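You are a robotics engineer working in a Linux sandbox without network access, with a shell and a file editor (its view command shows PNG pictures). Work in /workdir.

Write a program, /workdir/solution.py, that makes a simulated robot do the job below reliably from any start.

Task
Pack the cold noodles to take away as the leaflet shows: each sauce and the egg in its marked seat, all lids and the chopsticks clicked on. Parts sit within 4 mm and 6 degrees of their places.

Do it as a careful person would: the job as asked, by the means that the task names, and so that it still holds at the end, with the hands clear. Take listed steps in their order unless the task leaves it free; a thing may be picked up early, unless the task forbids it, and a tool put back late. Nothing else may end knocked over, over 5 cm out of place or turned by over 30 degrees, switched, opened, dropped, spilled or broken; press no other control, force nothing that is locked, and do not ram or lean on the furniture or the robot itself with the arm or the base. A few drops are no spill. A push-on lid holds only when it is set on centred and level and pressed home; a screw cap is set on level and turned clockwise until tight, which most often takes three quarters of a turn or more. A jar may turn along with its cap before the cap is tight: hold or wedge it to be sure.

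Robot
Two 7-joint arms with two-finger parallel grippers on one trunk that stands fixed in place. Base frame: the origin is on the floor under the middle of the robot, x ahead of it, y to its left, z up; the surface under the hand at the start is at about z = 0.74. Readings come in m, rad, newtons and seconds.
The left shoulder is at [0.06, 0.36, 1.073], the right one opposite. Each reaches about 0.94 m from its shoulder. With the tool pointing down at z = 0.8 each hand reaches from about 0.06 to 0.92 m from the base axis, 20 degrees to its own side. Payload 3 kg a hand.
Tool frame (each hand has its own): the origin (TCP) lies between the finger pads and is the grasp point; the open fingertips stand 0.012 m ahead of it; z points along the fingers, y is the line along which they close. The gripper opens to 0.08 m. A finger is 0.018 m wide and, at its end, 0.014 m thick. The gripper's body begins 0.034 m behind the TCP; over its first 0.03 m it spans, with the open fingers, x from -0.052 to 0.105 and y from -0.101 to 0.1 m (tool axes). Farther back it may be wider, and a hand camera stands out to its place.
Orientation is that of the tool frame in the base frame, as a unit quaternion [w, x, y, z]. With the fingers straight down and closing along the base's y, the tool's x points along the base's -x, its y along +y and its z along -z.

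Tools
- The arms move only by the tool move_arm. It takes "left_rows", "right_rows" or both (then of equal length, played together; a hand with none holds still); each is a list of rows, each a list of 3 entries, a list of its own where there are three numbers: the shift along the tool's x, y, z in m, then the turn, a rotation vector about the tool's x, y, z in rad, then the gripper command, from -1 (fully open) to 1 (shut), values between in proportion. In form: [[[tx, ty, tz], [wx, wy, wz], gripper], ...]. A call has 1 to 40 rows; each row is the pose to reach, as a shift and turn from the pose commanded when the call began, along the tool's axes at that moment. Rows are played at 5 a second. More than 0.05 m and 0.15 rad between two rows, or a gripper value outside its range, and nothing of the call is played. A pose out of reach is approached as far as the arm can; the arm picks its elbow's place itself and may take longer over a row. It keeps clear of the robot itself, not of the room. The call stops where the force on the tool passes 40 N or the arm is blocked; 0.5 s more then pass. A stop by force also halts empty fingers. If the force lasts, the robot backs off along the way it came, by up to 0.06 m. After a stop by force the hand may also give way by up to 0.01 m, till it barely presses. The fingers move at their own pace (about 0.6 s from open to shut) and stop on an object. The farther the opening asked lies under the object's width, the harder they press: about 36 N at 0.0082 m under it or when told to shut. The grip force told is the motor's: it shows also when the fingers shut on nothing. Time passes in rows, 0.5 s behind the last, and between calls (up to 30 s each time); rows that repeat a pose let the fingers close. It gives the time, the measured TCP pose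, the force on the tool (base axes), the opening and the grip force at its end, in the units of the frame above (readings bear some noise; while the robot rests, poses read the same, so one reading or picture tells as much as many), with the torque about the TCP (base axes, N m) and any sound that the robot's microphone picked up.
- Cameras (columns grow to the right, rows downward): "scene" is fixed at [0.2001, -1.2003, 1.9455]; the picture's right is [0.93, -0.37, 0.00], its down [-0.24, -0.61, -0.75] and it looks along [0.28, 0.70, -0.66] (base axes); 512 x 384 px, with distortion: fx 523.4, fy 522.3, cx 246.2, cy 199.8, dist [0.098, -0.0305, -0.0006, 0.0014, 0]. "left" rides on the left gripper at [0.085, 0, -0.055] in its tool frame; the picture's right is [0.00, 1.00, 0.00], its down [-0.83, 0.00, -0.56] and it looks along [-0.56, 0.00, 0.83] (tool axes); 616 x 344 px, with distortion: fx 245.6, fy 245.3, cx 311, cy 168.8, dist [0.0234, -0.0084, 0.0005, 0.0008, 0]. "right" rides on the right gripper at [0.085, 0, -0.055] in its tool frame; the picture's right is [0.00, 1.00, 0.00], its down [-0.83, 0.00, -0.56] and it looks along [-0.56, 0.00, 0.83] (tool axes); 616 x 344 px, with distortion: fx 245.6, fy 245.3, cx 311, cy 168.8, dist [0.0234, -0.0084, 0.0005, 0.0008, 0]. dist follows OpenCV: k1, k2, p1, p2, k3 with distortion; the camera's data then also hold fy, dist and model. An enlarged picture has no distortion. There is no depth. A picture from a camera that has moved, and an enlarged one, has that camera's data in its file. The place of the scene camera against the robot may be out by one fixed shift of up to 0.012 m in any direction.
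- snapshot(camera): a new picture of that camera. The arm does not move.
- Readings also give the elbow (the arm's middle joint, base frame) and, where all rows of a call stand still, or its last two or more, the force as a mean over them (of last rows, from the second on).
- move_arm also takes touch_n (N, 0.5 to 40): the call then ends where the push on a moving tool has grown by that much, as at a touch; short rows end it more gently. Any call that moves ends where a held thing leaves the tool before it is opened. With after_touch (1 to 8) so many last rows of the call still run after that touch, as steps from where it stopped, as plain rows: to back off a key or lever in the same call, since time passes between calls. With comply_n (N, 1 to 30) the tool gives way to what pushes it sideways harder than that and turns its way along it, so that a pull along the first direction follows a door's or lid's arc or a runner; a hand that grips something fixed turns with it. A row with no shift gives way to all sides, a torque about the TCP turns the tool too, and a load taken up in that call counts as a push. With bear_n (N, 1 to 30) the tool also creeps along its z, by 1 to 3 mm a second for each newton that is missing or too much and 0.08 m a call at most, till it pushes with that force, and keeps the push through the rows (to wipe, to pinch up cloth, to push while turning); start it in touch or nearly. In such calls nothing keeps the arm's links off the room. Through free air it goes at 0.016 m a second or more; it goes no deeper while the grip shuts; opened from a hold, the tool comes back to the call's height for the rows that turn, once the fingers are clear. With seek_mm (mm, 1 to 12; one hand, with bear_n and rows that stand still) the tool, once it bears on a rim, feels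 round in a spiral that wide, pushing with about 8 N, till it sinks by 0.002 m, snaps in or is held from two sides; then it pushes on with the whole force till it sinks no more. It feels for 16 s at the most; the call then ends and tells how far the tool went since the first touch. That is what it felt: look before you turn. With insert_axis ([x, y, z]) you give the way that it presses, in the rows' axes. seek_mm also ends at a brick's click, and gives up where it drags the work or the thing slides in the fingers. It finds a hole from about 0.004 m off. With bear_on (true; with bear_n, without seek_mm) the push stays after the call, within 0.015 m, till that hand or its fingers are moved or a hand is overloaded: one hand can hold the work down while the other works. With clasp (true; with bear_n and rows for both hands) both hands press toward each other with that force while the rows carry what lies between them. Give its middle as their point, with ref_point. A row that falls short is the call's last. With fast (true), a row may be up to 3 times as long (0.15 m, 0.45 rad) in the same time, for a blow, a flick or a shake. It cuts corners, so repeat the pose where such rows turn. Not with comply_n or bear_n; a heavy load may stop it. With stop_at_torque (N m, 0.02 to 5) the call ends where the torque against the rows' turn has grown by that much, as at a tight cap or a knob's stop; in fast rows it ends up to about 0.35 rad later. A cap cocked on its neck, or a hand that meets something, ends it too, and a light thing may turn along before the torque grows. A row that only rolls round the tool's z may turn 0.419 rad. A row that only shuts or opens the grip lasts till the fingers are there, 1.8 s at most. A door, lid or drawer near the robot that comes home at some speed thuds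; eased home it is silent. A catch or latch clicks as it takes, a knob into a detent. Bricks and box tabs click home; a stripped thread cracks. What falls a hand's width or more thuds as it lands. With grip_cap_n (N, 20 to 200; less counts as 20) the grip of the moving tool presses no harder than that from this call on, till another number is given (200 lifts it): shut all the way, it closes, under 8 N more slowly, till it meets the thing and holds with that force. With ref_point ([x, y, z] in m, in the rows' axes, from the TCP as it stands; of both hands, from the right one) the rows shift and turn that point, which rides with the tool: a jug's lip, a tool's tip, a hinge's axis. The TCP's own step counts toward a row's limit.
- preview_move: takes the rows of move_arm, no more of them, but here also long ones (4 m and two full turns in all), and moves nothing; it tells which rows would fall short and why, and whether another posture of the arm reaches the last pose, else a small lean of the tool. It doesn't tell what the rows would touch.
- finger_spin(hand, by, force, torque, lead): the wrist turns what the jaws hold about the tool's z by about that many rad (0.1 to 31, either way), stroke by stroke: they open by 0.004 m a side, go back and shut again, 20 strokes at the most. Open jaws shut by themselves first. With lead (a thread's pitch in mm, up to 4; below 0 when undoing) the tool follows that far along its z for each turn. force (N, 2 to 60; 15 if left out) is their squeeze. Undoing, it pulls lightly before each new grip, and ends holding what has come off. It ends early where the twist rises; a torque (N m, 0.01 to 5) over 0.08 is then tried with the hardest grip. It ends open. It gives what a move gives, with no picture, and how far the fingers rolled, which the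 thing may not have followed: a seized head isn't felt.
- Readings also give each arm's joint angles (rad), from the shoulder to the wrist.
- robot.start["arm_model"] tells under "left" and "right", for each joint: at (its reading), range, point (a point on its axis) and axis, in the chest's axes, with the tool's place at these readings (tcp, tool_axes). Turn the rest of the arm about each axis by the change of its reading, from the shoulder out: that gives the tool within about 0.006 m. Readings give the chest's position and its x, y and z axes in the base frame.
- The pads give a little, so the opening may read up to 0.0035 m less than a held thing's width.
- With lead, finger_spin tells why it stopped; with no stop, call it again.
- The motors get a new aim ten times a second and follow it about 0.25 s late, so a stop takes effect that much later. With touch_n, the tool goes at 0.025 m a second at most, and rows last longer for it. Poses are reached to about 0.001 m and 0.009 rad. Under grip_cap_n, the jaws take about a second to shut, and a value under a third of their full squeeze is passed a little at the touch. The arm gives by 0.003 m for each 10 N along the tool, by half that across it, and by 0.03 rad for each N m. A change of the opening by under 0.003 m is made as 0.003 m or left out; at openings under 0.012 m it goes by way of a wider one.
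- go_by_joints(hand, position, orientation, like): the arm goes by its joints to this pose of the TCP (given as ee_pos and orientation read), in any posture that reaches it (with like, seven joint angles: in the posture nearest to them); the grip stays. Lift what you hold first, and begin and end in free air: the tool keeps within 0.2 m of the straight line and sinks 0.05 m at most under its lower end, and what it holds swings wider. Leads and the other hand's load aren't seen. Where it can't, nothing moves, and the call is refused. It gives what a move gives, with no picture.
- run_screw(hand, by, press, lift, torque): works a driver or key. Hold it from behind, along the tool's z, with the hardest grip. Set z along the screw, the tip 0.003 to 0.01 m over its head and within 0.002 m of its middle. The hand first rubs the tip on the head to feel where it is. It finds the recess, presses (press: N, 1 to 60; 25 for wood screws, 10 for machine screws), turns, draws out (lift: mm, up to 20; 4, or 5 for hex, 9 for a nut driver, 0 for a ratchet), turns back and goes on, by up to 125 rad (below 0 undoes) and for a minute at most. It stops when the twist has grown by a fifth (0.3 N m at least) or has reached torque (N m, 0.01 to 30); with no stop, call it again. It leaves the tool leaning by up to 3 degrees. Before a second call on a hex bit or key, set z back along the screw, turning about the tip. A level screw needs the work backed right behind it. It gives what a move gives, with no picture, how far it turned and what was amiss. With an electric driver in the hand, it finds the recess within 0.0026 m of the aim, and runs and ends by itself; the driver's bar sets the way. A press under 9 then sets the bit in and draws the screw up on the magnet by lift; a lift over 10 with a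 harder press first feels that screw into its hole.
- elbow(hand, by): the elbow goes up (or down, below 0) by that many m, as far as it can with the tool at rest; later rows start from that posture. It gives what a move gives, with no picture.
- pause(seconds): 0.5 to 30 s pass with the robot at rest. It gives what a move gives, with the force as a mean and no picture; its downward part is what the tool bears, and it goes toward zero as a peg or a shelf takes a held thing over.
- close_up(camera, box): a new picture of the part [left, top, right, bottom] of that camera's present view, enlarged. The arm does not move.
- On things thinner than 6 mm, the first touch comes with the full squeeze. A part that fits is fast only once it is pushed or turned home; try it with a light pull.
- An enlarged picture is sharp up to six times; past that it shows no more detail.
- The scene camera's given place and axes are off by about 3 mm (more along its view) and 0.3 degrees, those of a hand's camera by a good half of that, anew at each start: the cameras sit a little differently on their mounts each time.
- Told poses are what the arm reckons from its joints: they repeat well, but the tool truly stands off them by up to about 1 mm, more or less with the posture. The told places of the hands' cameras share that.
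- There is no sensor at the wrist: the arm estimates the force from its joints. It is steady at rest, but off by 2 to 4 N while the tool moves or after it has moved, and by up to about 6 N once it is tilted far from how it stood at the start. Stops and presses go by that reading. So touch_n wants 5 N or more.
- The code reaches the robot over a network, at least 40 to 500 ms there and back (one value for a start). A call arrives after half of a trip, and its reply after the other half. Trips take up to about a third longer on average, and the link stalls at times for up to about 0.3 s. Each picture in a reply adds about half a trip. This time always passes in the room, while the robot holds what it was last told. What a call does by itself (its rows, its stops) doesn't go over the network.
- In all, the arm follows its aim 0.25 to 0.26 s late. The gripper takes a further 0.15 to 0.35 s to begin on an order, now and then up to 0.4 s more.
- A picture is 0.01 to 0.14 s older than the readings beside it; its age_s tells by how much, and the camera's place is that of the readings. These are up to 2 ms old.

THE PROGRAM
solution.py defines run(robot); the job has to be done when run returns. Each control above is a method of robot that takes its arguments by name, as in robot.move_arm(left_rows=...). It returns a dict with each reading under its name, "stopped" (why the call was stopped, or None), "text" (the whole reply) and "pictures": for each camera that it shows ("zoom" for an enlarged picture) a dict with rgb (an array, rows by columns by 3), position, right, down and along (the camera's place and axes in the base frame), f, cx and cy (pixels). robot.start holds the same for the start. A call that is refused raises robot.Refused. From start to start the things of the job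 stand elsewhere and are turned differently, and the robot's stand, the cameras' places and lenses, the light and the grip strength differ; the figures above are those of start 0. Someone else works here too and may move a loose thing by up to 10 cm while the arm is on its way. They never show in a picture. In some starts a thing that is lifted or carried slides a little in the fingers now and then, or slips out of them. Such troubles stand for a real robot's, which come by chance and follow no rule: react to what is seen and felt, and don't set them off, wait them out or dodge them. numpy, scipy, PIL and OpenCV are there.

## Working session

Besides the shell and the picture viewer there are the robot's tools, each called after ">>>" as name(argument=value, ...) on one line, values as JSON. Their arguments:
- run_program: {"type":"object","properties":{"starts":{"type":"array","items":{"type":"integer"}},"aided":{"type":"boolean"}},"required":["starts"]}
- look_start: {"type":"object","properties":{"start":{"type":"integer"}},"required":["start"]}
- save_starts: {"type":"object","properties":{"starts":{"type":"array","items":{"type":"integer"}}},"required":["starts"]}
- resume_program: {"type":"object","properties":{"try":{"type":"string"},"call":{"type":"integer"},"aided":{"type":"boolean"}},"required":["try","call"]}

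Start 0 reads:
time: 0.0
left_ee_pos: [0.608, 0.213, 0.9978]
left_orientation: [0.0, 0.0, 1.0, 0.0]
left_contact_force: [0.0, 0.0, 0.0]
left_moment: [0.0, 0.0, 0.0]
left_grip_width: 0.0801
left_finger_force: 0.1
left_joint angles: [0.171, 0.138, 0.093, 2.093, -0.016, 0.911, 0.274]
left_elbow: [0.1818, 0.331, 1.3749]
right_ee_pos: [0.5366, -0.2706, 1.0791]
right_orientation: [0.0, 0.0, 1.0, 0.0]
right_contact_force: [0.0, 0.0, 0.0]
right_moment: [0.0, 0.0, 0.0]
right_grip_width: 0.0801
right_finger_force: 0.0
right_joint angles: [0.094, -0.192, 0.087, 2.265, 0.019, 1.066, 0.171]
right_elbow: [0.079, -0.3512, 1.399]
chest position: [-0.0001, -0.0001, 1.0729]
chest axes: [[1.0, 0.0, 0.0], [0.0, 1.0, 0.0], [0.0, 0.0, 1.0]]
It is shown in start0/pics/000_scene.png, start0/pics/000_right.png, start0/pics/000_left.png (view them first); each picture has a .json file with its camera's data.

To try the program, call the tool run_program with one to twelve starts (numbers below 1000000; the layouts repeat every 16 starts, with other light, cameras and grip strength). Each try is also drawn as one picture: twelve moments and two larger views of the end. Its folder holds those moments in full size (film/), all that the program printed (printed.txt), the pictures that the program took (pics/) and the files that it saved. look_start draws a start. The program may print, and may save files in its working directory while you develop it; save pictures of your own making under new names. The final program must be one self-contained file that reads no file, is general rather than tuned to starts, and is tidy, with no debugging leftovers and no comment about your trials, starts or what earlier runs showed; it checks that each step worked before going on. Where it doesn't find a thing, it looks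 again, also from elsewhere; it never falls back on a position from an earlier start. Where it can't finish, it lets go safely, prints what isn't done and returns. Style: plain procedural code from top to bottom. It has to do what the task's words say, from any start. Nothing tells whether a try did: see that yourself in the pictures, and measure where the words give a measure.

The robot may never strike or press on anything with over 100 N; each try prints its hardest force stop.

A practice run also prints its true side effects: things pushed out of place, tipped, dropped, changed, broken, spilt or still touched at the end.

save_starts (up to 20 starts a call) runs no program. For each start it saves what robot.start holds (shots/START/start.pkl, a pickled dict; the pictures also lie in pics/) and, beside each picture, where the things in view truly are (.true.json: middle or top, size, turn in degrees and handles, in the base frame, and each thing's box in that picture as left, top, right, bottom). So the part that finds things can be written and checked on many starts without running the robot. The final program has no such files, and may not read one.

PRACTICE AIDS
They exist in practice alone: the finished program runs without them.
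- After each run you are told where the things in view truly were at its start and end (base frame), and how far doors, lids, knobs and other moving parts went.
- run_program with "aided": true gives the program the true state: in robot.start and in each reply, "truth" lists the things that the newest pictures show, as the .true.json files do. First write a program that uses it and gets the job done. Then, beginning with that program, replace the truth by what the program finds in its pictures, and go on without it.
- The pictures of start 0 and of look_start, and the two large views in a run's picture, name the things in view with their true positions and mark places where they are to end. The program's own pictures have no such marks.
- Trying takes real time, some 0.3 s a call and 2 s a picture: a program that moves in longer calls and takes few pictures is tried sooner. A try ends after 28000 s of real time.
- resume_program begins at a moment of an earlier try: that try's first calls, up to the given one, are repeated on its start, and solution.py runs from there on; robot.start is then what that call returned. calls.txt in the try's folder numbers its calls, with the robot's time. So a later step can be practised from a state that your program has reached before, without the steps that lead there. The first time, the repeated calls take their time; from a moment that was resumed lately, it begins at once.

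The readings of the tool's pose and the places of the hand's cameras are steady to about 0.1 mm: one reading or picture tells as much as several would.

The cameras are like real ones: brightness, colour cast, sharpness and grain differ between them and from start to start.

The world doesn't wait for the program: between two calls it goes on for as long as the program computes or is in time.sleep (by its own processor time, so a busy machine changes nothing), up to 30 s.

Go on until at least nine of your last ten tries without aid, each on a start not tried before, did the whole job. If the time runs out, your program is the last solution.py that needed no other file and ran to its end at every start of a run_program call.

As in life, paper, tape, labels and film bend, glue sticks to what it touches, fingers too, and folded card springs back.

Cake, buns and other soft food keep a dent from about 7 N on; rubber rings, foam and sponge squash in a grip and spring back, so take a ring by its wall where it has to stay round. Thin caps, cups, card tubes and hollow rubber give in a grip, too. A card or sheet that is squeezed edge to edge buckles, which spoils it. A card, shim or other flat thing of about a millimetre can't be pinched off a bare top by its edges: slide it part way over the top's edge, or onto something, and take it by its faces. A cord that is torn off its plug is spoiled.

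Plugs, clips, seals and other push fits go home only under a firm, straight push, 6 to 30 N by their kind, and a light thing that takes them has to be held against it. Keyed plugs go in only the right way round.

```bash
cd /workdir; ls -laR . | head -50; cat start0/pics/*.json; nproc; python3 -c "import cv2, scipy, numpy; print(cv2.__version__, scipy.__version__, numpy.__version__)"
```

```text
.:
total 16
drwxr-xr-x  4 agent agent 4096 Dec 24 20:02 .
drwxr-xr-x 22 root  root  4096 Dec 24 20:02 ..
drwxr-xr-x  2 agent agent 4096 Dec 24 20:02 pics
drwxr-xr-x  3 agent agent 4096 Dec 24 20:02 start0

./pics:
total 8
drwxr-xr-x 2 agent agent 4096 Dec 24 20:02 .
drwxr-xr-x 4 agent agent 4096 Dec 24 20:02 ..

./start0:
total 12
drwxr-xr-x 3 agent agent 4096 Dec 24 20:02 .
drwxr-xr-x 4 agent agent 4096 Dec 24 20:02 ..
drwxr-xr-x 2 agent agent 4096 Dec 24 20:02 pics

./start0/pics:
total 824
drwxr-xr-x 2 agent agent   4096 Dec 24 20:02 .
drwxr-xr-x 3 agent agent   4096 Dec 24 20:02 ..
-rw-r--r-- 1 agent agent    272 Jan  1  1970 000_left.json
-rw-r--r-- 1 agent agent 275194 Jan  1  1970 000_left.png
-rw-r--r-- 1 agent agent    274 Jan  1  1970 000_right.json
-rw-r--r-- 1 agent agent 274356 Jan  1  1970 000_right.png
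-rw-r--r-- 1 agent agent    273 Jan  1  1970 000_scene.json
-rw-r--r-- 1 agent agent 269494 Jan  1  1970 000_scene.png
{"position": [0.5221, 0.2136, 1.0524], "right": [0.001, 1.0, 0.0008], "down": [0.8274, -0.0013, 0.5617], "along": [0.5617, 0.0001, -0.8274], "f": 245.6, "cx": 311.0, "cy": 168.8, "fy": 245.3, "dist": [0.0234, -0.0084, 0.0005, 0.0008, 0], "model": "radial", "age_s": 0.126}{"position": [0.4522, -0.2709, 1.1345], "right": [0.0008, 1.0, 0.0012], "down": [0.8269, -0.0014, 0.5622], "along": [0.5622, 0.0005, -0.8269], "f": 245.6, "cx": 311.0, "cy": 168.8, "fy": 245.3, "dist": [0.0234, -0.0084, 0.0005, 0.0008, 0], "model": "radial", "age_s": 0.101}{"position": [0.2001, -1.2003, 1.9455], "right": [0.93, -0.3677, 0.0], "down": [-0.2419, -0.612, -0.753], "along": [0.2768, 0.7002, -0.6581], "f": 523.4, "cx": 246.2, "cy": 199.8, "fy": 522.3, "dist": [0.098, -0.0305, -0.0006, 0.0014, 0], "model": "radial", "age_s": 0.128}2
4.12.0 1.16.1 2.3.5
```

View /workdir/start0/pics/000_scene.png

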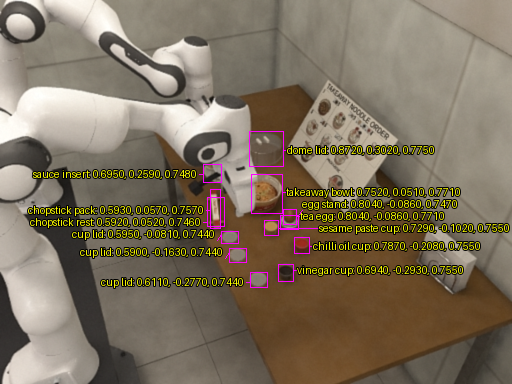

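View /workdir/start0/pics/000_right.png

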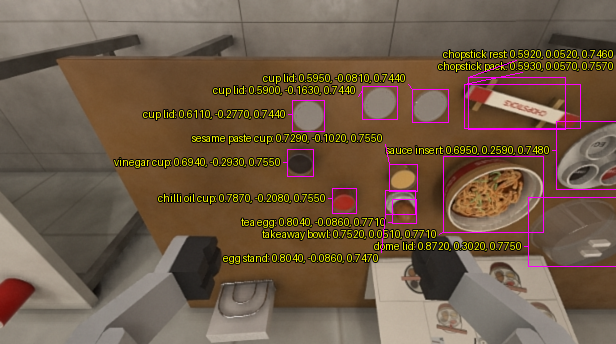

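View /workdir/start0/pics/000_left.png

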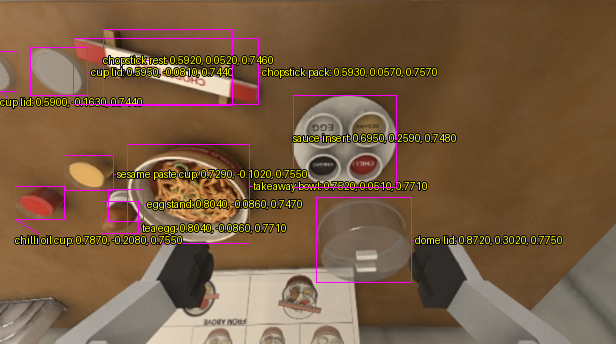

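>>> save_starts(starts=[0,1,2,3,4,5,6,7,8,9,10,11,12,13,14,15])

```text
shots/0: start.pkl, pics/000_scene.true.json, pics/000_right.true.json, pics/000_left.true.json
shots/1: start.pkl, pics/000_scene.true.json, pics/000_right.true.json, pics/000_left.true.json
shots/2: start.pkl, pics/000_scene.true.json, pics/000_right.true.json, pics/000_left.true.json
shots/3: start.pkl, pics/000_scene.true.json, pics/000_right.true.json, pics/000_left.true.json
shots/4: start.pkl, pics/000_scene.true.json, pics/000_right.true.json, pics/000_left.true.json
shots/5: start.pkl, pics/000_scene.true.json, pics/000_right.true.json, pics/000_left.true.json
shots/6: start.pkl, pics/000_scene.true.json, pics/000_right.true.json, pics/000_left.true.json
shots/7: start.pkl, pics/000_scene.true.json, pics/000_right.true.json, pics/000_left.true.json
shots/8: start.pkl, pics/000_scene.true.json, pics/000_right.true.json, pics/000_left.true.json
shots/9: start.pkl, pics/000_scene.true.json, pics/000_right.true.json, pics/000_left.true.json
shots/10: start.pkl, pics/000_scene.true.json, pics/000_right.true.json, pics/000_left.true.json
shots/11: start.pkl, pics/000_scene.true.json, pics/000_right.true.json, pics/000_left.true.json
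shots/12: start.pkl, pics/000_scene.true.json, pics/000_right.true.json, pics/000_left.true.json
shots/13: start.pkl, pics/000_scene.true.json, pics/000_right.true.json, pics/000_left.true.json
shots/14: start.pkl, pics/000_scene.true.json, pics/000_right.true.json, pics/000_left.true.json
shots/15: start.pkl, pics/000_scene.true.json, pics/000_right.true.json, pics/000_left.true.json
```

>>> look_start(start=1)

```text
time: 0.0
left_ee_pos: [0.6191, 0.2011, 1.0951]
left_orientation: [0.0, 0.0, 1.0, 0.0]
left_contact_force: [0.0, 0.0, 0.0]
left_moment: [0.0, 0.0, 0.0]
left_grip_width: 0.08
left_finger_force: 0.1
left_joint angles: [0.195, 0.082, 0.084, 1.902, -0.007, 1.155, 0.283]
left_elbow: [0.165, 0.332, 1.381]
right_ee_pos: [0.523, -0.2463, 1.0749]
right_orientation: [0.0, 0.0, 1.0, 0.0]
right_contact_force: [0.0, 0.0, 0.0]
right_moment: [0.0, 0.0, 0.0]
right_grip_width: 0.08
right_finger_force: 0.1
right_joint angles: [0.115, -0.215, 0.12, 2.3, 0.03, 1.056, 0.218]
right_elbow: [0.0709, -0.3489, 1.399]
chest position: [-0.0001, 0.0001, 1.0731]
chest axes: [[1.0, 0.0, 0.0], [0.0, 1.0, 0.0], [0.0, 0.0, 1.0]]
pictures: runs/002_start1/pics/000_scene.png, runs/002_start1/pics/000_right.png, runs/002_start1/pics/000_left.png
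```

```bash
cd /workdir; ls -R shots/0; for f in shots/0/pics/*.true.json; do echo $f; python3 -c "
import json,sys
d=json.load(open('$f'))
for t in (d if isinstance(d,list) else d.items()): print(t)
"; done; python3 -c "
import pickle
d=pickle.load(open('shots/0/start.pkl','rb'))
for k,v in d.items():
    if k=='pictures':
        for c,p in v.items(): print(c,{a:(b.shape if a=='rgb' else b) for a,b in p.items()})
    else: print(k,repr(v))
"
```

```text
shots/0:
pics
start.pkl

shots/0/pics:
000_left.json
000_left.png
000_left.true.json
000_right.json
000_right.png
000_right.true.json
000_scene.json
000_scene.png
000_scene.true.json
shots/0/pics/000_left.true.json
('time_s', 0.0)
('things', [{'name': 'takeaway bowl', 'centre': [0.752, 0.051, 0.771], 'size': [0.152, 0.152, 0.062], 'yaw': -103.0, 'tilt': 0, 'foot_top_z': [0.74, 0.802], 'box': [127, 144, 249, 243]}, {'name': 'sauce insert', 'centre': [0.695, 0.259, 0.748], 'size': [0.144, 0.144, 0.016], 'yaw': -88.0, 'tilt': 0, 'foot_top_z': [0.74, 0.756], 'box': [293, 95, 396, 187]}, {'name': 'chilli oil cup', 'centre': [0.787, -0.208, 0.755], 'size': [0.047, 0.047, 0.03], 'yaw': -102.0, 'tilt': 0, 'foot_top_z': [0.74, 0.77], 'box': [15, 186, 64, 219]}, {'name': 'vinegar cup', 'centre': [0.694, -0.293, 0.755], 'size': [0.047, 0.047, 0.03], 'yaw': -62.0, 'tilt': 0, 'foot_top_z': [0.74, 0.77]}, {'name': 'sesame paste cup', 'centre': [0.729, -0.102, 0.755], 'size': [0.047, 0.047, 0.03], 'yaw': -100.0, 'tilt': 0, 'foot_top_z': [0.74, 0.77], 'box': [65, 155, 113, 190]}, {'name': 'tea egg', 'centre': [0.804, -0.086, 0.771], 'size': [0.041, 0.041, 0.054], 'yaw': -90.0, 'tilt': 0, 'foot_top_z': [0.744, 0.798], 'box': [101, 201, 138, 233]}, {'name': 'cup lid', 'centre': [0.595, -0.081, 0.744], 'size': [0.052, 0.052, 0.009], 'yaw':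 -89.0, 'tilt': 0, 'foot_top_z': [0.74, 0.749], 'box': [30, 47, 87, 95]}, {'name': 'cup lid', 'centre': [0.59, -0.163, 0.744], 'size': [0.052, 0.052, 0.009], 'yaw': -81.0, 'tilt': 0, 'foot_top_z': [0.74, 0.749], 'box': [-4, 51, 17, 91]}, {'name': 'cup lid', 'centre': [0.611, -0.277, 0.744], 'size': [0.052, 0.052, 0.009], 'yaw': -118.0, 'tilt': 0, 'foot_top_z': [0.74, 0.749]}, {'name': 'dome lid', 'centre': [0.872, 0.302, 0.775], 'size': [0.161, 0.161, 0.07], 'yaw': -85.0, 'tilt': 0, 'foot_top_z': [0.74, 0.81], 'box': [316, 197, 411, 282]}, {'name': 'chopstick pack', 'centre': [0.593, 0.057, 0.757], 'size': [0.19, 0.02, 0.01], 'yaw': -105.0, 'tilt': 0, 'foot_top_z': [0.752, 0.762], 'box': [73, 38, 258, 104]}, {'name': 'chopstick rest', 'centre': [0.592, 0.052, 0.746], 'size': [0.13, 0.05, 0.012], 'yaw': -105.0, 'tilt': 0, 'foot_top_z': [0.74, 0.752], 'box': [103, 29, 232, 105]}, {'name': 'egg stand', 'centre': [0.804, -0.086, 0.747], 'size': [0.06, 0.06, 0.015], 'yaw': -90.0, 'tilt': 0, 'foot_top_z': [0.74, 0.755], 'box': [108, 189, 143, 221]}])
shots/0/pics/000_right.true.json
('time_s', 0.0)
('things', [{'name': 'takeaway bowl', 'centre': [0.752, 0.051, 0.771], 'size': [0.152, 0.152, 0.062], 'yaw': -103.0, 'tilt': 0, 'foot_top_z': [0.74, 0.802], 'box': [443, 156, 543, 232]}, {'name': 'sauce insert', 'centre': [0.695, 0.259, 0.748], 'size': [0.144, 0.144, 0.016], 'yaw': -88.0, 'tilt': 0, 'foot_top_z': [0.74, 0.756], 'box': [556, 121, 628, 189]}, {'name': 'chilli oil cup', 'centre': [0.787, -0.208, 0.755], 'size': [0.047, 0.047, 0.03], 'yaw': -102.0, 'tilt': 0, 'foot_top_z': [0.74, 0.77], 'box': [332, 188, 356, 213]}, {'name': 'vinegar cup', 'centre': [0.694, -0.293, 0.755], 'size': [0.047, 0.047, 0.03], 'yaw': -62.0, 'tilt': 0, 'foot_top_z': [0.74, 0.77], 'box': [287, 149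, 313, 176]}, {'name': 'sesame paste cup', 'centre': [0.729, -0.102, 0.755], 'size': [0.047, 0.047, 0.03], 'yaw': -100.0, 'tilt': 0, 'foot_top_z': [0.74, 0.77], 'box': [389, 164, 417, 191]}, {'name': 'tea egg', 'centre': [0.804, -0.086, 0.771], 'size': [0.041, 0.041, 0.054], 'yaw': -90.0, 'tilt': 0, 'foot_top_z': [0.744, 0.798], 'box': [392, 199, 416, 223]}, {'name': 'cup lid', 'centre': [0.595, -0.081, 0.744], 'size': [0.052, 0.052, 0.009], 'yaw': -89.0, 'tilt': 0, 'foot_top_z': [0.74, 0.749], 'box': [412, 89, 448, 122]}, {'name': 'cup lid', 'centre': [0.59, -0.163, 0.744], 'size': [0.052, 0.052, 0.009], 'yaw': -81.0, 'tilt': 0, 'foot_top_z': [0.74, 0.749], 'box': [362, 86, 397, 119]}, {'name': 'cup lid', 'centre': [0.611, -0.277, 0.744], 'size': [0.052, 0.052, 0.009], 'yaw': -118.0, 'tilt': 0, 'foot_top_z': [0.74, 0.749], 'box': [292, 100, 324, 131]}, {'name': 'dome lid', 'centre': [0.872, 0.302, 0.775], 'size': [0.161, 0.161, 0.07], 'yaw': -85.0, 'tilt': 0, 'foot_top_z': [0.74, 0.81], 'box': [528, 197, 628, 266]}, {'name': 'chopstick pack', 'centre': [0.593, 0.057, 0.757], 'size': [0.19, 0.02, 0.01], 'yaw': -105.0, 'tilt': 0, 'foot_top_z': [0.752, 0.762], 'box': [464, 84, 580, 128]}, {'name': 'chopstick rest', 'centre': [0.592, 0.052, 0.746], 'size': [0.13, 0.05, 0.012], 'yaw': -105.0, 'tilt': 0, 'foot_top_z': [0.74, 0.752], 'box': [468, 77, 565, 129]}, {'name': 'egg stand', 'centre': [0.804, -0.086, 0.747], 'size': [0.06, 0.06, 0.015], 'yaw': -90.0, 'tilt': 0, 'foot_top_z': [0.74, 0.755], 'box': [385, 190, 415, 214]}])
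shots/0/pics/000_scene.true.json
('time_s', 0.0)
('things', [{'name': 'takeaway bowl', 'centre': [0.752, 0.051, 0.771], 'size': [0.152, 0.152, 0.062], 'yaw': -103.0, 'tilt': 0, 'foot_top_z': [0.74, 0.802], 'box': [251, 174, 282, 213]}, {'name': 'sauce insert', 'centre': [0.695, 0.259, 0.748], 'size': [0.144, 0.144, 0.016], 'yaw': -88.0, 'tilt': 0, 'foot_top_z': [0.74, 0.756], 'box': [203, 164, 221, 182]}, {'name': 'chilli oil cup', 'centre': [0.787, -0.208, 0.755], 'size': [0.047, 0.047, 0.03], 'yaw': -102.0, 'tilt': 0, 'foot_top_z': [0.74, 0.77], 'box': [294, 237, 309, 253]}, {'name': 'vinegar cup', 'centre': [0.694, -0.293, 0.755], 'size': [0.047, 0.047, 0.03], 'yaw': -62.0, 'tilt': 0, 'foot_top_z': [0.74, 0.77], 'box': [278, 264, 293, 281]}, {'name': 'sesame paste cup', 'centre': [0.729, -0.102, 0.755], 'size': [0.047, 0.047, 0.03], 'yaw': -100.0, 'tilt': 0, 'foot_top_z': [0.74, 0.77], 'box': [264, 220, 278, 235]}, {'name': 'tea egg', 'centre': [0.804, -0.086, 0.771], 'size': [0.041, 0.041, 0.054], 'yaw': -90.0, 'tilt': 0, 'foot_top_z': [0.744, 0.798], 'box': [283, 209, 296, 224]}, {'name': 'cup lid', 'centre': [0.595, -0.081, 0.744], 'size': [0.052, 0.052, 0.009], 'yaw': -89.0, 'tilt': 0, 'foot_top_z': [0.74, 0.749], 'box': [221, 231, 238, 243]}, {'name': 'cup lid', 'centre': [0.59, -0.163, 0.744], 'size': [0.052, 0.052, 0.009], 'yaw': -81.0, 'tilt': 0, 'foot_top_z': [0.74, 0.749], 'box': [229, 248, 246, 262]}, {'name': 'cup lid', 'centre': [0.611, -0.277, 0.744], 'size': [0.052, 0.052, 0.009], 'yaw': -118.0, 'tilt': 0, 'foot_top_z': [0.74, 0.749], 'box': [250, 272, 267, 287]}, {'name': 'dome lid', 'centre': [0.872, 0.302, 0.775], 'size': [0.161, 0.161, 0.07], 'yaw': -85.0, 'tilt': 0, 'foot_top_z': [0.74, 0.81], 'box': [249, 131, 283, 166]}, {'name': 'chopstick pack',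 'centre': [0.593, 0.057, 0.757], 'size': [0.19, 0.02, 0.01], 'yaw': -105.0, 'tilt': 0, 'foot_top_z': [0.752, 0.762], 'box': [210, 189, 220, 228]}, {'name': 'chopstick rest', 'centre': [0.592, 0.052, 0.746], 'size': [0.13, 0.05, 0.012], 'yaw': -105.0, 'tilt': 0, 'foot_top_z': [0.74, 0.752], 'box': [207, 197, 224, 226]}, {'name': 'egg stand', 'centre': [0.804, -0.086, 0.747], 'size': [0.06, 0.06, 0.015], 'yaw': -90.0, 'tilt': 0, 'foot_top_z': [0.74, 0.755], 'box': [280, 215, 298, 229]}])
stopped None
text 'time: 0.0\nleft_ee_pos: [0.608, 0.213, 0.9978]\nleft_orientation: [0.0, 0.0, 1.0, 0.0]\nleft_contact_force: [0.0, 0.0, 0.0]\nleft_moment: [0.0, 0.0, 0.0]\nleft_grip_width: 0.0801\nleft_finger_force: 0.1\nleft_joint angles: [0.171, 0.138, 0.093, 2.093, -0.016, 0.911, 0.274]\nleft_elbow: [0.1818, 0.331, 1.3749]\nright_ee_pos: [0.5366, -0.2706, 1.0791]\nright_orientation: [0.0, 0.0, 1.0, 0.0]\nright_contact_force: [0.0, 0.0, 0.0]\nright_moment: [0.0, 0.0, 0.0]\nright_grip_width: 0.0801\nright_finger_force: 0.0\nright_joint angles: [0.094, -0.192, 0.087, 2.265, 0.019, 1.066, 0.171]\nright_elbow: [0.079, -0.3512, 1.399]\nchest position: [-0.0001, -0.0001, 1.0729]\nchest axes: [[1.0, 0.0, 0.0], [0.0, 1.0, 0.0], [0.0, 0.0, 1.0]]'
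time 0.0
left_ee_pos [0.608, 0.213, 0.9978]
left_orientation [0.0, 0.0, 1.0, 0.0]
left_contact_force [0.0, 0.0, 0.0]
left_moment [0.0, 0.0, 0.0]
left_grip_width 0.0801
left_finger_force 0.1
left_joint angles [0.171, 0.138, 0.093, 2.093, -0.016, 0.911, 0.274]
left_elbow [0.1818, 0.331, 1.3749]
right_ee_pos [0.5366, -0.2706, 1.0791]
right_orientation [0.0, 0.0, 1.0, 0.0]
right_contact_force [0.0, 0.0, 0.0]
right_moment [0.0, 0.0, 0.0]
right_grip_width 0.0801
right_finger_force 0.0
right_joint angles [0.094, -0.192, 0.087, 2.265, 0.019, 1.066, 0.171]
right_elbow [0.079, -0.3512, 1.399]
chest position [-0.0001, -0.0001, 1.0729]
chest axes [[1.0, 0.0, 0.0], [0.0, 1.0, 0.0], [0.0, 0.0, 1.0]]
scene {'position': array([ 0.2001, -1.2003,  1.9455]), 'right': array([ 0.93  , -0.3677,  0.    ]), 'down': array([-0.2419, -0.612 , -0.753 ]), 'along': array([ 0.2768,  0.7002, -0.6581]), 'f': 523.4, 'cx': 246.2, 'cy': 199.8, 'fy': 522.3, 'dist': array([ 0.098 , -0.0305, -0.0006,  0.0014,  0.    ]), 'model': 'radial', 'age_s': 0.128, 'rgb': (384, 512, 3)}
right {'position': array([ 0.4522, -0.2709,  1.1345]), 'right': array([8.0e-04, 1.0e+00, 1.2e-03]), 'down': array([ 0.8269, -0.0014,  0.5622]), 'along': array([ 5.622e-01,  5.000e-04, -8.269e-01]), 'f': 245.6, 'cx': 311.0, 'cy': 168.8, 'fy': 245.3, 'dist': array([ 0.0234, -0.0084,  0.0005,  0.0008,  0.    ]), 'model': 'radial', 'age_s': 0.101, 'rgb': (344, 616, 3)}
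left {'position': array([0.5221, 0.2136, 1.0524]), 'right': array([1.e-03, 1.e+00, 8.e-04]), 'down': array([ 0.8274, -0.0013,  0.5617]), 'along': array([ 5.617e-01,  1.000e-04, -8.274e-01]), 'f': 245.6, 'cx': 311.0, 'cy': 168.8, 'fy': 245.3, 'dist': array([ 0.0234, -0.0084,  0.0005,  0.0008,  0.    ]), 'model': 'radial', 'age_s': 0.126, 'rgb': (344, 616, 3)}
arm_model {'left': {'at': [0.17157, 0.1384, 0.09268, 2.09195, -0.01588, 0.91176, 0.27314], 'range': [[-2.86234, 2.86234], [-1.72788, 1.72788], [-2.86234, 2.86234], [0.10472, 3.03687], [-2.86234, 2.86234], [-0.57596, 3.12414], [-3.64774, 2.07694]], 'point': [[0.06, 0.36, 0.0], [0.06, 0.36, 0.0], [0.103, 0.3526, 0.313], [0.1818, 0.3311, 0.3016], [0.5232, 0.2369, 0.1318], [0.5232, 0.2369, 0.1318], [0.6079, 0.2131, 0.0248]], 'axis': [[0.0, 0.0, -1.0], [0.1708, 0.9853, 0.0], [-0.1359, 0.0236, -0.9904], [0.2603, 0.9655, -0.0128], [-0.7613, 0.2133, 0.6123], [0.2697, 0.9629, -0.0002], [0.0, 0.0002, 1.0]], 'slides': [False, False, False, False, False, False, False], 'tcp': [0.6079, 0.2131, -0.0752], 'tool_axes': [[-1.0, -0.0001, 0.0], [-0.0001, 1.0, -0.0002], [0.0, -0.0002, -1.0]]}, 'right': {'at': [0.0946, -0.19234, 0.08657, 2.26596, 0.01885, 1.06657, 0.17034], 'range': [[-2.86234, 2.86234], [-1.72788, 1.72788], [-2.86234, 2.86234], [0.10472, 3.03687], [-2.86234, 2.86234], [-0.57596, 3.12414], [-3.64774, 2.07694]], 'point': [[0.06, -0.36, 0.0], [0.06, -0.36, 0.0], [-0.0002, -0.3657, 0.3102], [0.0795, -0.351, 0.3259], [0.4499, -0.2856, 0.2129], [0.4499, -0.2856, 0.2129], [0.5367, -0.2707, 0.106]], 'axis': [[0.0, 0.0, 1.0], [-0.0945, 0.9955, 0.0], [-0.1904, -0.0181, 0.9816], [-0.1787, 0.9838, -0.0165], [0.8632, 0.1487, -0.4825], [-0.1697, 0.9855, 0.0], [0.0009, 0.0001, -1.0]], 'slides': [False, False, False, False, False, False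, False], 'tcp': [0.5368, -0.2706, 0.006], 'tool_axes': [[-1.0, -0.0002, -0.0009], [-0.0002, 1.0, 0.0001], [0.0009, 0.0001, -1.0]]}}
```

View /workdir/runs/002_start1/pics/000_scene.png

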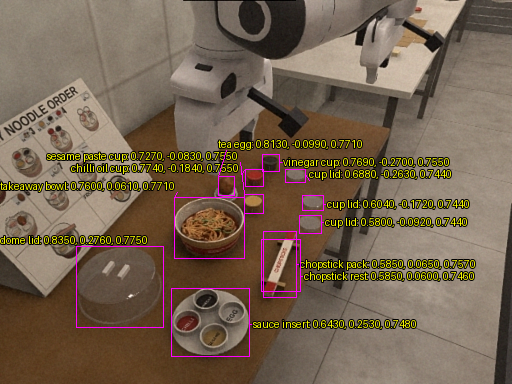

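```bash
cd /workdir; mkdir -p v; cat > mont.py <<'E'
import sys,cv2,numpy as np
def mont(ims,cols,out,scale=1.0):
    ims=[cv2.imread(i) if isinstance(i,str) else i for i in ims]
    ims=[cv2.resize(i,None,fx=scale,fy=scale,interpolation=cv2.INTER_AREA if scale<1 else cv2.INTER_CUBIC) for i in ims]
    h=max(i.shape[0] for i in ims);w=max(i.shape[1] for i in ims)
    rows=(len(ims)+cols-1)//cols
    M=np.zeros((rows*h,cols*w,3),np.uint8)
    for k,i in enumerate(ims):
        if i.ndim==2:i=cv2.cvtColor(i,cv2.COLOR_GRAY2BGR)
        M[k//cols*h:k//cols*h+i.shape[0],k%cols*w:k%cols*w+i.shape[1]]=i
    cv2.imwrite(out,M)
if __name__=='__main__':
    mont(sys.argv[4:],int(sys.argv[2]),sys.argv[1],float(sys.argv[3]))
E
python3 mont.py v/sc.png 4 1 $(for i in $(seq 0 15); do echo shots/$i/pics/000_scene.png; done)
python3 mont.py v/l.png 3 1 $(for i in $(seq 0 15); do echo shots/$i/pics/000_left.png; done)
python3 - <<'E'
import json,pickle,numpy as np
for s in range(16):
    T={}
    for c in ['scene','left','right']:
        d=json.load(open(f'shots/{s}/pics/000_{c}.true.json'))
        for t in d['things']:
            T[(t['name'],tuple(t['centre']))]=t
    st=pickle.load(open(f'shots/{s}/start.pkl','rb'))
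    print(s,st['left_ee_pos'],st['right_ee_pos'],st['chest position'],st['pictures']['scene']['position'],st['pictures']['scene']['f'],st['pictures']['left']['f'],st['pictures']['left']['rgb'].shape)
    print('   ',' | '.join(f"{t['name'][:9]} {t['centre'][0]:.3f} {t['centre'][1]:.3f} {t['yaw']:.0f}" for t in T.values()))
    print('   ',sorted(set((t['name'][:5],tuple(t['size']),t['foot_top_z'][0]) for t in T.values())) if s<4 else set(t['foot_top_z'][0] for t in T.values()))
E
```

```text
0 [0.608, 0.213, 0.9978] [0.5366, -0.2706, 1.0791] [-0.0001, -0.0001, 1.0729] [ 0.2001 -1.2003  1.9455] 523.4 245.6 (344, 616, 3)
    takeaway  0.752 0.051 -103 | sauce ins 0.695 0.259 -88 | chilli oi 0.787 -0.208 -102 | vinegar c 0.694 -0.293 -62 | sesame pa 0.729 -0.102 -100 | tea egg 0.804 -0.086 -90 | cup lid 0.595 -0.081 -89 | cup lid 0.590 -0.163 -81 | cup lid 0.611 -0.277 -118 | dome lid 0.872 0.302 -85 | chopstick 0.593 0.057 -105 | chopstick 0.592 0.052 -105 | egg stand 0.804 -0.086 -90
    [('chill', (0.047, 0.047, 0.03), 0.74), ('chops', (0.13, 0.05, 0.012), 0.74), ('chops', (0.19, 0.02, 0.01), 0.752), ('cup l', (0.052, 0.052, 0.009), 0.74), ('dome ', (0.161, 0.161, 0.07), 0.74), ('egg s', (0.06, 0.06, 0.015), 0.74), ('sauce', (0.144, 0.144, 0.016), 0.74), ('sesam', (0.047, 0.047, 0.03), 0.74), ('takea', (0.152, 0.152, 0.062), 0.74), ('tea e', (0.041, 0.041, 0.054), 0.744), ('vineg', (0.047, 0.047, 0.03), 0.74)]
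1 [0.6191, 0.2011, 1.0951] [0.523, -0.2463, 1.0749] [-0.0001, 0.0001, 1.0731] [0.3415 0.6786 1.4302] 438.2 245.6 (344, 616, 3)
    takeaway  0.760 0.061 -107 | sauce ins 0.643 0.253 -93 | chilli oi 0.774 -0.184 -73 | vinegar c 0.769 -0.270 -105 | sesame pa 0.727 -0.083 -84 | tea egg 0.813 -0.099 -75 | cup lid 0.580 -0.092 -100 | cup lid 0.604 -0.172 -88 | cup lid 0.688 -0.263 -66 | dome lid 0.835 0.276 -79 | chopstick 0.585 0.065 -81 | chopstick 0.585 0.060 -81
    [('chill', (0.047, 0.047, 0.03), 0.74), ('chops', (0.13, 0.05, 0.012), 0.74), ('chops', (0.19, 0.02, 0.01), 0.752), ('cup l', (0.052, 0.052, 0.009), 0.74), ('dome ', (0.161, 0.161, 0.07), 0.74), ('sauce', (0.144, 0.144, 0.016), 0.74), ('sesam', (0.047, 0.047, 0.03), 0.74), ('takea', (0.152, 0.152, 0.062), 0.74), ('tea e', (0.041, 0.041, 0.054), 0.744), ('vineg', (0.047, 0.047, 0.03), 0.74)]
2 [0.6444, 0.2264, 1.0917] [0.4651, -0.2808, 1.0135] [-0.0001, -0.0001, 1.073] [ 0.4327 -0.7261  1.3653] 417.4 245.6 (344, 616, 3)
    takeaway  0.789 0.053 -101 | sauce ins 0.636 0.282 -100 | chilli oi 0.691 -0.180 -66 | vinegar c 0.714 -0.281 -103 | sesame pa 0.745 -0.089 -82 | tea egg 0.813 -0.168 -75 | cup lid 0.630 -0.098 -83 | cup lid 0.577 -0.174 -80 | cup lid 0.633 -0.307 -129 | dome lid 0.834 0.289 -97 | chopstick 0.571 0.063 -92 | chopstick 0.571 0.058 -92
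    [('chill', (0.047, 0.047, 0.03), 0.74), ('chops', (0.13, 0.05, 0.012), 0.74), ('chops', (0.19, 0.02, 0.01), 0.752), ('cup l', (0.052, 0.052, 0.009), 0.74), ('dome ', (0.161, 0.161, 0.07), 0.74), ('sauce', (0.144, 0.144, 0.016), 0.74), ('sesam', (0.047, 0.047, 0.03), 0.74), ('takea', (0.152, 0.152, 0.062), 0.74), ('tea e', (0.041, 0.041, 0.054), 0.744), ('vineg', (0.047, 0.047, 0.03), 0.74)]
3 [0.5172, 0.1623, 1.0105] [0.483, -0.2344, 1.0538] [-0.0002, -0.0001, 1.0728] [ 0.5199 -0.4913  1.6589] 405.6 245.6 (344, 616, 3)
    takeaway  0.793 0.040 -92 | sauce ins 0.640 0.279 -98 | chilli oi 0.827 -0.165 -112 | vinegar c 0.702 -0.254 -129 | sesame pa 0.753 -0.135 -82 | tea egg 0.909 -0.097 -91 | cup lid 0.606 -0.084 -96 | cup lid 0.635 -0.175 -80 | cup lid 0.591 -0.286 -75 | dome lid 0.868 0.246 -120 | chopstick 0.624 0.056 -84 | chopstick 0.625 0.051 -84
    [('chill', (0.047, 0.047, 0.03), 0.74), ('chops', (0.13, 0.05, 0.012), 0.74), ('chops', (0.19, 0.02, 0.01), 0.752), ('cup l', (0.052, 0.052, 0.009), 0.74), ('dome ', (0.161, 0.161, 0.07), 0.74), ('sauce', (0.144, 0.144, 0.016), 0.74), ('sesam', (0.047, 0.047, 0.03), 0.74), ('takea', (0.152, 0.152, 0.062), 0.74), ('tea e', (0.041, 0.041, 0.054), 0.744), ('vineg', (0.047, 0.047, 0.03), 0.74)]
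4 [0.5147, 0.1645, 1.0903] [0.6112, -0.3108, 1.0625] [-0.0, -0.0001, 1.073] [0.291  0.7147 1.4022] 467.6 245.6 (344, 616, 3)
    takeaway  0.790 0.034 -87 | sauce ins 0.640 0.261 -97 | chilli oi 0.686 -0.165 -103 | vinegar c 0.789 -0.262 -68 | sesame pa 0.731 -0.092 -81 | tea egg 0.806 -0.167 -93 | cup lid 0.597 -0.082 -89 | cup lid 0.606 -0.185 -86 | cup lid 0.689 -0.292 -109 | dome lid 0.831 0.317 -95 | chopstick 0.607 0.056 -86 | chopstick 0.608 0.051 -86 | egg stand 0.806 -0.167 -93
    {0.74, 0.744, 0.752}
5 [0.5181, 0.1084, 1.0898] [0.5783, -0.3255, 1.0734] [-0.0002, 0.0001, 1.073] [0.6856 0.6159 1.5647] 405.6 245.6 (344, 616, 3)
    takeaway  0.742 0.063 -112 | sauce ins 0.644 0.274 -93 | chilli oi 0.690 -0.185 -88 | vinegar c 0.738 -0.295 -102 | sesame pa 0.712 -0.099 -94 | tea egg 0.794 -0.091 -74 | cup lid 0.575 -0.090 -94 | cup lid 0.598 -0.183 -97 | cup lid 0.611 -0.272 -58 | dome lid 0.831 0.269 -91 | chopstick 0.601 0.055 -90 | chopstick 0.601 0.050 -90
    {0.74, 0.744, 0.752}
6 [0.5085, 0.1139, 1.0193] [0.5617, -0.333, 1.0079] [-0.0001, -0.0001, 1.0728] [0.4925 0.6874 1.4803] 433.3 245.6 (344, 616, 3)
    takeaway  0.732 0.040 -91 | sauce ins 0.644 0.275 -81 | chilli oi 0.719 -0.167 -114 | vinegar c 0.816 -0.282 -80 | sesame pa 0.730 -0.084 -100 | tea egg 0.863 -0.125 -86 | cup lid 0.578 -0.083 -100 | cup lid 0.587 -0.177 -78 | cup lid 0.647 -0.307 -83 | dome lid 0.829 0.271 -85 | chopstick 0.603 0.065 -90 | chopstick 0.603 0.060 -90
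    {0.74, 0.744, 0.752}
7 [0.547, 0.2215, 1.0437] [0.5035, -0.3215, 1.0926] [0.0001, 0.0001, 1.0731] [ 0.6639 -0.5435  1.5824] 477.9 245.6 (344, 616, 3)
    takeaway  0.786 0.043 -90 | sauce ins 0.637 0.284 -93 | chilli oi 0.774 -0.163 -59 | vinegar c 0.819 -0.299 -60 | sesame pa 0.719 -0.086 -95 | tea egg 0.863 -0.132 -70 | cup lid 0.584 -0.088 -86 | cup lid 0.575 -0.170 -93 | cup lid 0.683 -0.251 -76 | dome lid 0.826 0.248 -93 | chopstick 0.597 0.056 -81 | chopstick 0.598 0.051 -81
    {0.74, 0.744, 0.752}
8 [0.5501, 0.1302, 1.0997] [0.5434, -0.2673, 1.1035] [-0.0001, -0.0001, 1.0729] [ 0.6203 -0.8981  1.8177] 523.4 245.6 (344, 616, 3)
    takeaway  0.761 0.045 -101 | sauce ins 0.659 0.268 -67 | chilli oi 0.726 -0.160 -98 | vinegar c 0.782 -0.236 -61 | sesame pa 0.739 -0.091 -89 | tea egg 0.815 -0.126 -88 | cup lid 0.588 -0.089 -95 | cup lid 0.642 -0.180 -73 | cup lid 0.633 -0.279 -86 | dome lid 0.864 0.294 -77 | chopstick 0.594 0.059 -99 | chopstick 0.593 0.055 -99
    {0.74, 0.744, 0.752}
9 [0.5543, 0.2249, 1.0441] [0.4929, -0.2539, 1.0139] [0.0001, -0.0, 1.073] [ 0.4417 -0.4542  1.663 ] 378.7 245.6 (344, 616, 3)
    takeaway  0.775 0.078 -85 | sauce ins 0.641 0.285 -77 | chilli oi 0.775 -0.178 -103 | vinegar c 0.760 -0.256 -77 | sesame pa 0.694 -0.076 -102 | tea egg 0.801 -0.087 -104 | cup lid 0.607 -0.088 -70 | cup lid 0.599 -0.165 -84 | cup lid 0.680 -0.321 -77 | dome lid 0.841 0.300 -87 | chopstick 0.605 0.066 -99 | chopstick 0.604 0.061 -99 | egg stand 0.801 -0.087 -104
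    {0.74, 0.744, 0.752}
10 [0.538, 0.1689, 1.0705] [0.5942, -0.2638, 1.0226] [-0.0001, 0.0001, 1.0728] [0.2913 0.2325 2.1394] 523.4 245.6 (344, 616, 3)
    takeaway  0.778 0.060 -89 | sauce ins 0.666 0.293 -105 | chilli oi 0.701 -0.154 -93 | vinegar c 0.722 -0.237 -103 | sesame pa 0.756 -0.059 -90 | tea egg 0.800 -0.143 -63 | cup lid 0.628 -0.097 -86 | cup lid 0.597 -0.184 -95 | cup lid 0.595 -0.291 -115 | dome lid 0.871 0.297 -75 | chopstick 0.630 0.060 -102 | chopstick 0.629 0.055 -102 | egg stand 0.800 -0.143 -63
    {0.74, 0.744, 0.752}
11 [0.5491, 0.21, 1.0025] [0.5827, -0.2648, 1.0706] [0.0002, -0.0001, 1.0731] [ 0.0907 -0.9725  2.0665] 523.4 245.6 (344, 616, 3)
    takeaway  0.759 0.061 -79 | sauce ins 0.629 0.256 -90 | chilli oi 0.696 -0.168 -72 | vinegar c 0.824 -0.274 -53 | sesame pa 0.698 -0.080 -95 | tea egg 0.798 -0.101 -106 | cup lid 0.590 -0.094 -102 | cup lid 0.578 -0.176 -91 | cup lid 0.609 -0.277 -76 | dome lid 0.830 0.287 -85 | chopstick 0.597 0.066 -84 | chopstick 0.597 0.061 -84 | egg stand 0.798 -0.101 -106
    {0.74, 0.744, 0.752}
12 [0.6366, 0.2215, 1.032] [0.553, -0.3099, 1.0158] [-0.0, 0.0002, 1.0729] [ 0.5369 -0.5413  1.6191] 402.3 245.6 (344, 616, 3)
    takeaway  0.778 0.085 -91 | sauce ins 0.661 0.269 -79 | chilli oi 0.792 -0.055 -61 | vinegar c 0.689 -0.222 -72 | sesame pa 0.713 -0.122 -91 | tea egg 0.804 -0.168 -57 | cup lid 0.644 -0.090 -82 | cup lid 0.597 -0.168 -83 | cup lid 0.674 -0.316 -61 | dome lid 0.847 0.282 -93 | chopstick 0.650 0.052 -90 | chopstick 0.650 0.047 -90 | egg stand 0.804 -0.168 -57
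    {0.74, 0.744, 0.752}
13 [0.5519, 0.2109, 1.0947] [0.4853, -0.3393, 1.0696] [-0.0002, -0.0, 1.0729] [ 0.5256 -0.5529  1.5935] 459.6 245.6 (344, 616, 3)
    takeaway  0.787 0.034 -89 | sauce ins 0.639 0.255 -99 | chilli oi 0.725 -0.177 -98 | vinegar c 0.706 -0.269 -72 | sesame pa 0.717 -0.104 -80 | tea egg 0.811 -0.109 -124 | cup lid 0.617 -0.097 -88 | cup lid 0.623 -0.183 -96 | cup lid 0.621 -0.285 -68 | dome lid 0.827 0.229 -88 | chopstick 0.617 0.046 -121 | chopstick 0.614 0.041 -121
    {0.74, 0.744, 0.752}
14 [0.4999, 0.2, 1.0766] [0.5205, -0.2523, 1.0651] [-0.0, 0.0001, 1.0731] [0.6554 0.824  1.3821] 468.6 245.6 (344, 616, 3)
    takeaway  0.742 0.052 -76 | sauce ins 0.659 0.252 -94 | chilli oi 0.700 -0.179 -90 | vinegar c 0.846 -0.251 -99 | sesame pa 0.688 -0.103 -81 | tea egg 0.804 -0.098 -62 | cup lid 0.603 -0.094 -91 | cup lid 0.623 -0.181 -83 | cup lid 0.637 -0.275 -106 | dome lid 0.839 0.275 -84 | chopstick 0.596 0.052 -85 | chopstick 0.596 0.047 -85
    {0.74, 0.744, 0.752}
15 [0.5914, 0.1808, 1.0021] [0.5012, -0.2976, 0.9977] [0.0001, -0.0, 1.073] [0.7289 0.6852 1.5055] 430.4 245.6 (344, 616, 3)
    takeaway  0.774 0.056 -93 | sauce ins 0.626 0.255 -95 | chilli oi 0.709 -0.190 -81 | vinegar c 0.799 -0.257 -83 | sesame pa 0.733 -0.089 -108 | tea egg 0.819 -0.147 -56 | cup lid 0.641 -0.086 -88 | cup lid 0.624 -0.166 -96 | cup lid 0.701 -0.269 -88 | dome lid 0.827 0.279 -89 | chopstick 0.636 0.055 -100 | chopstick 0.635 0.050 -100 | egg stand 0.819 -0.147 -56
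    {0.74, 0.744, 0.752}
```

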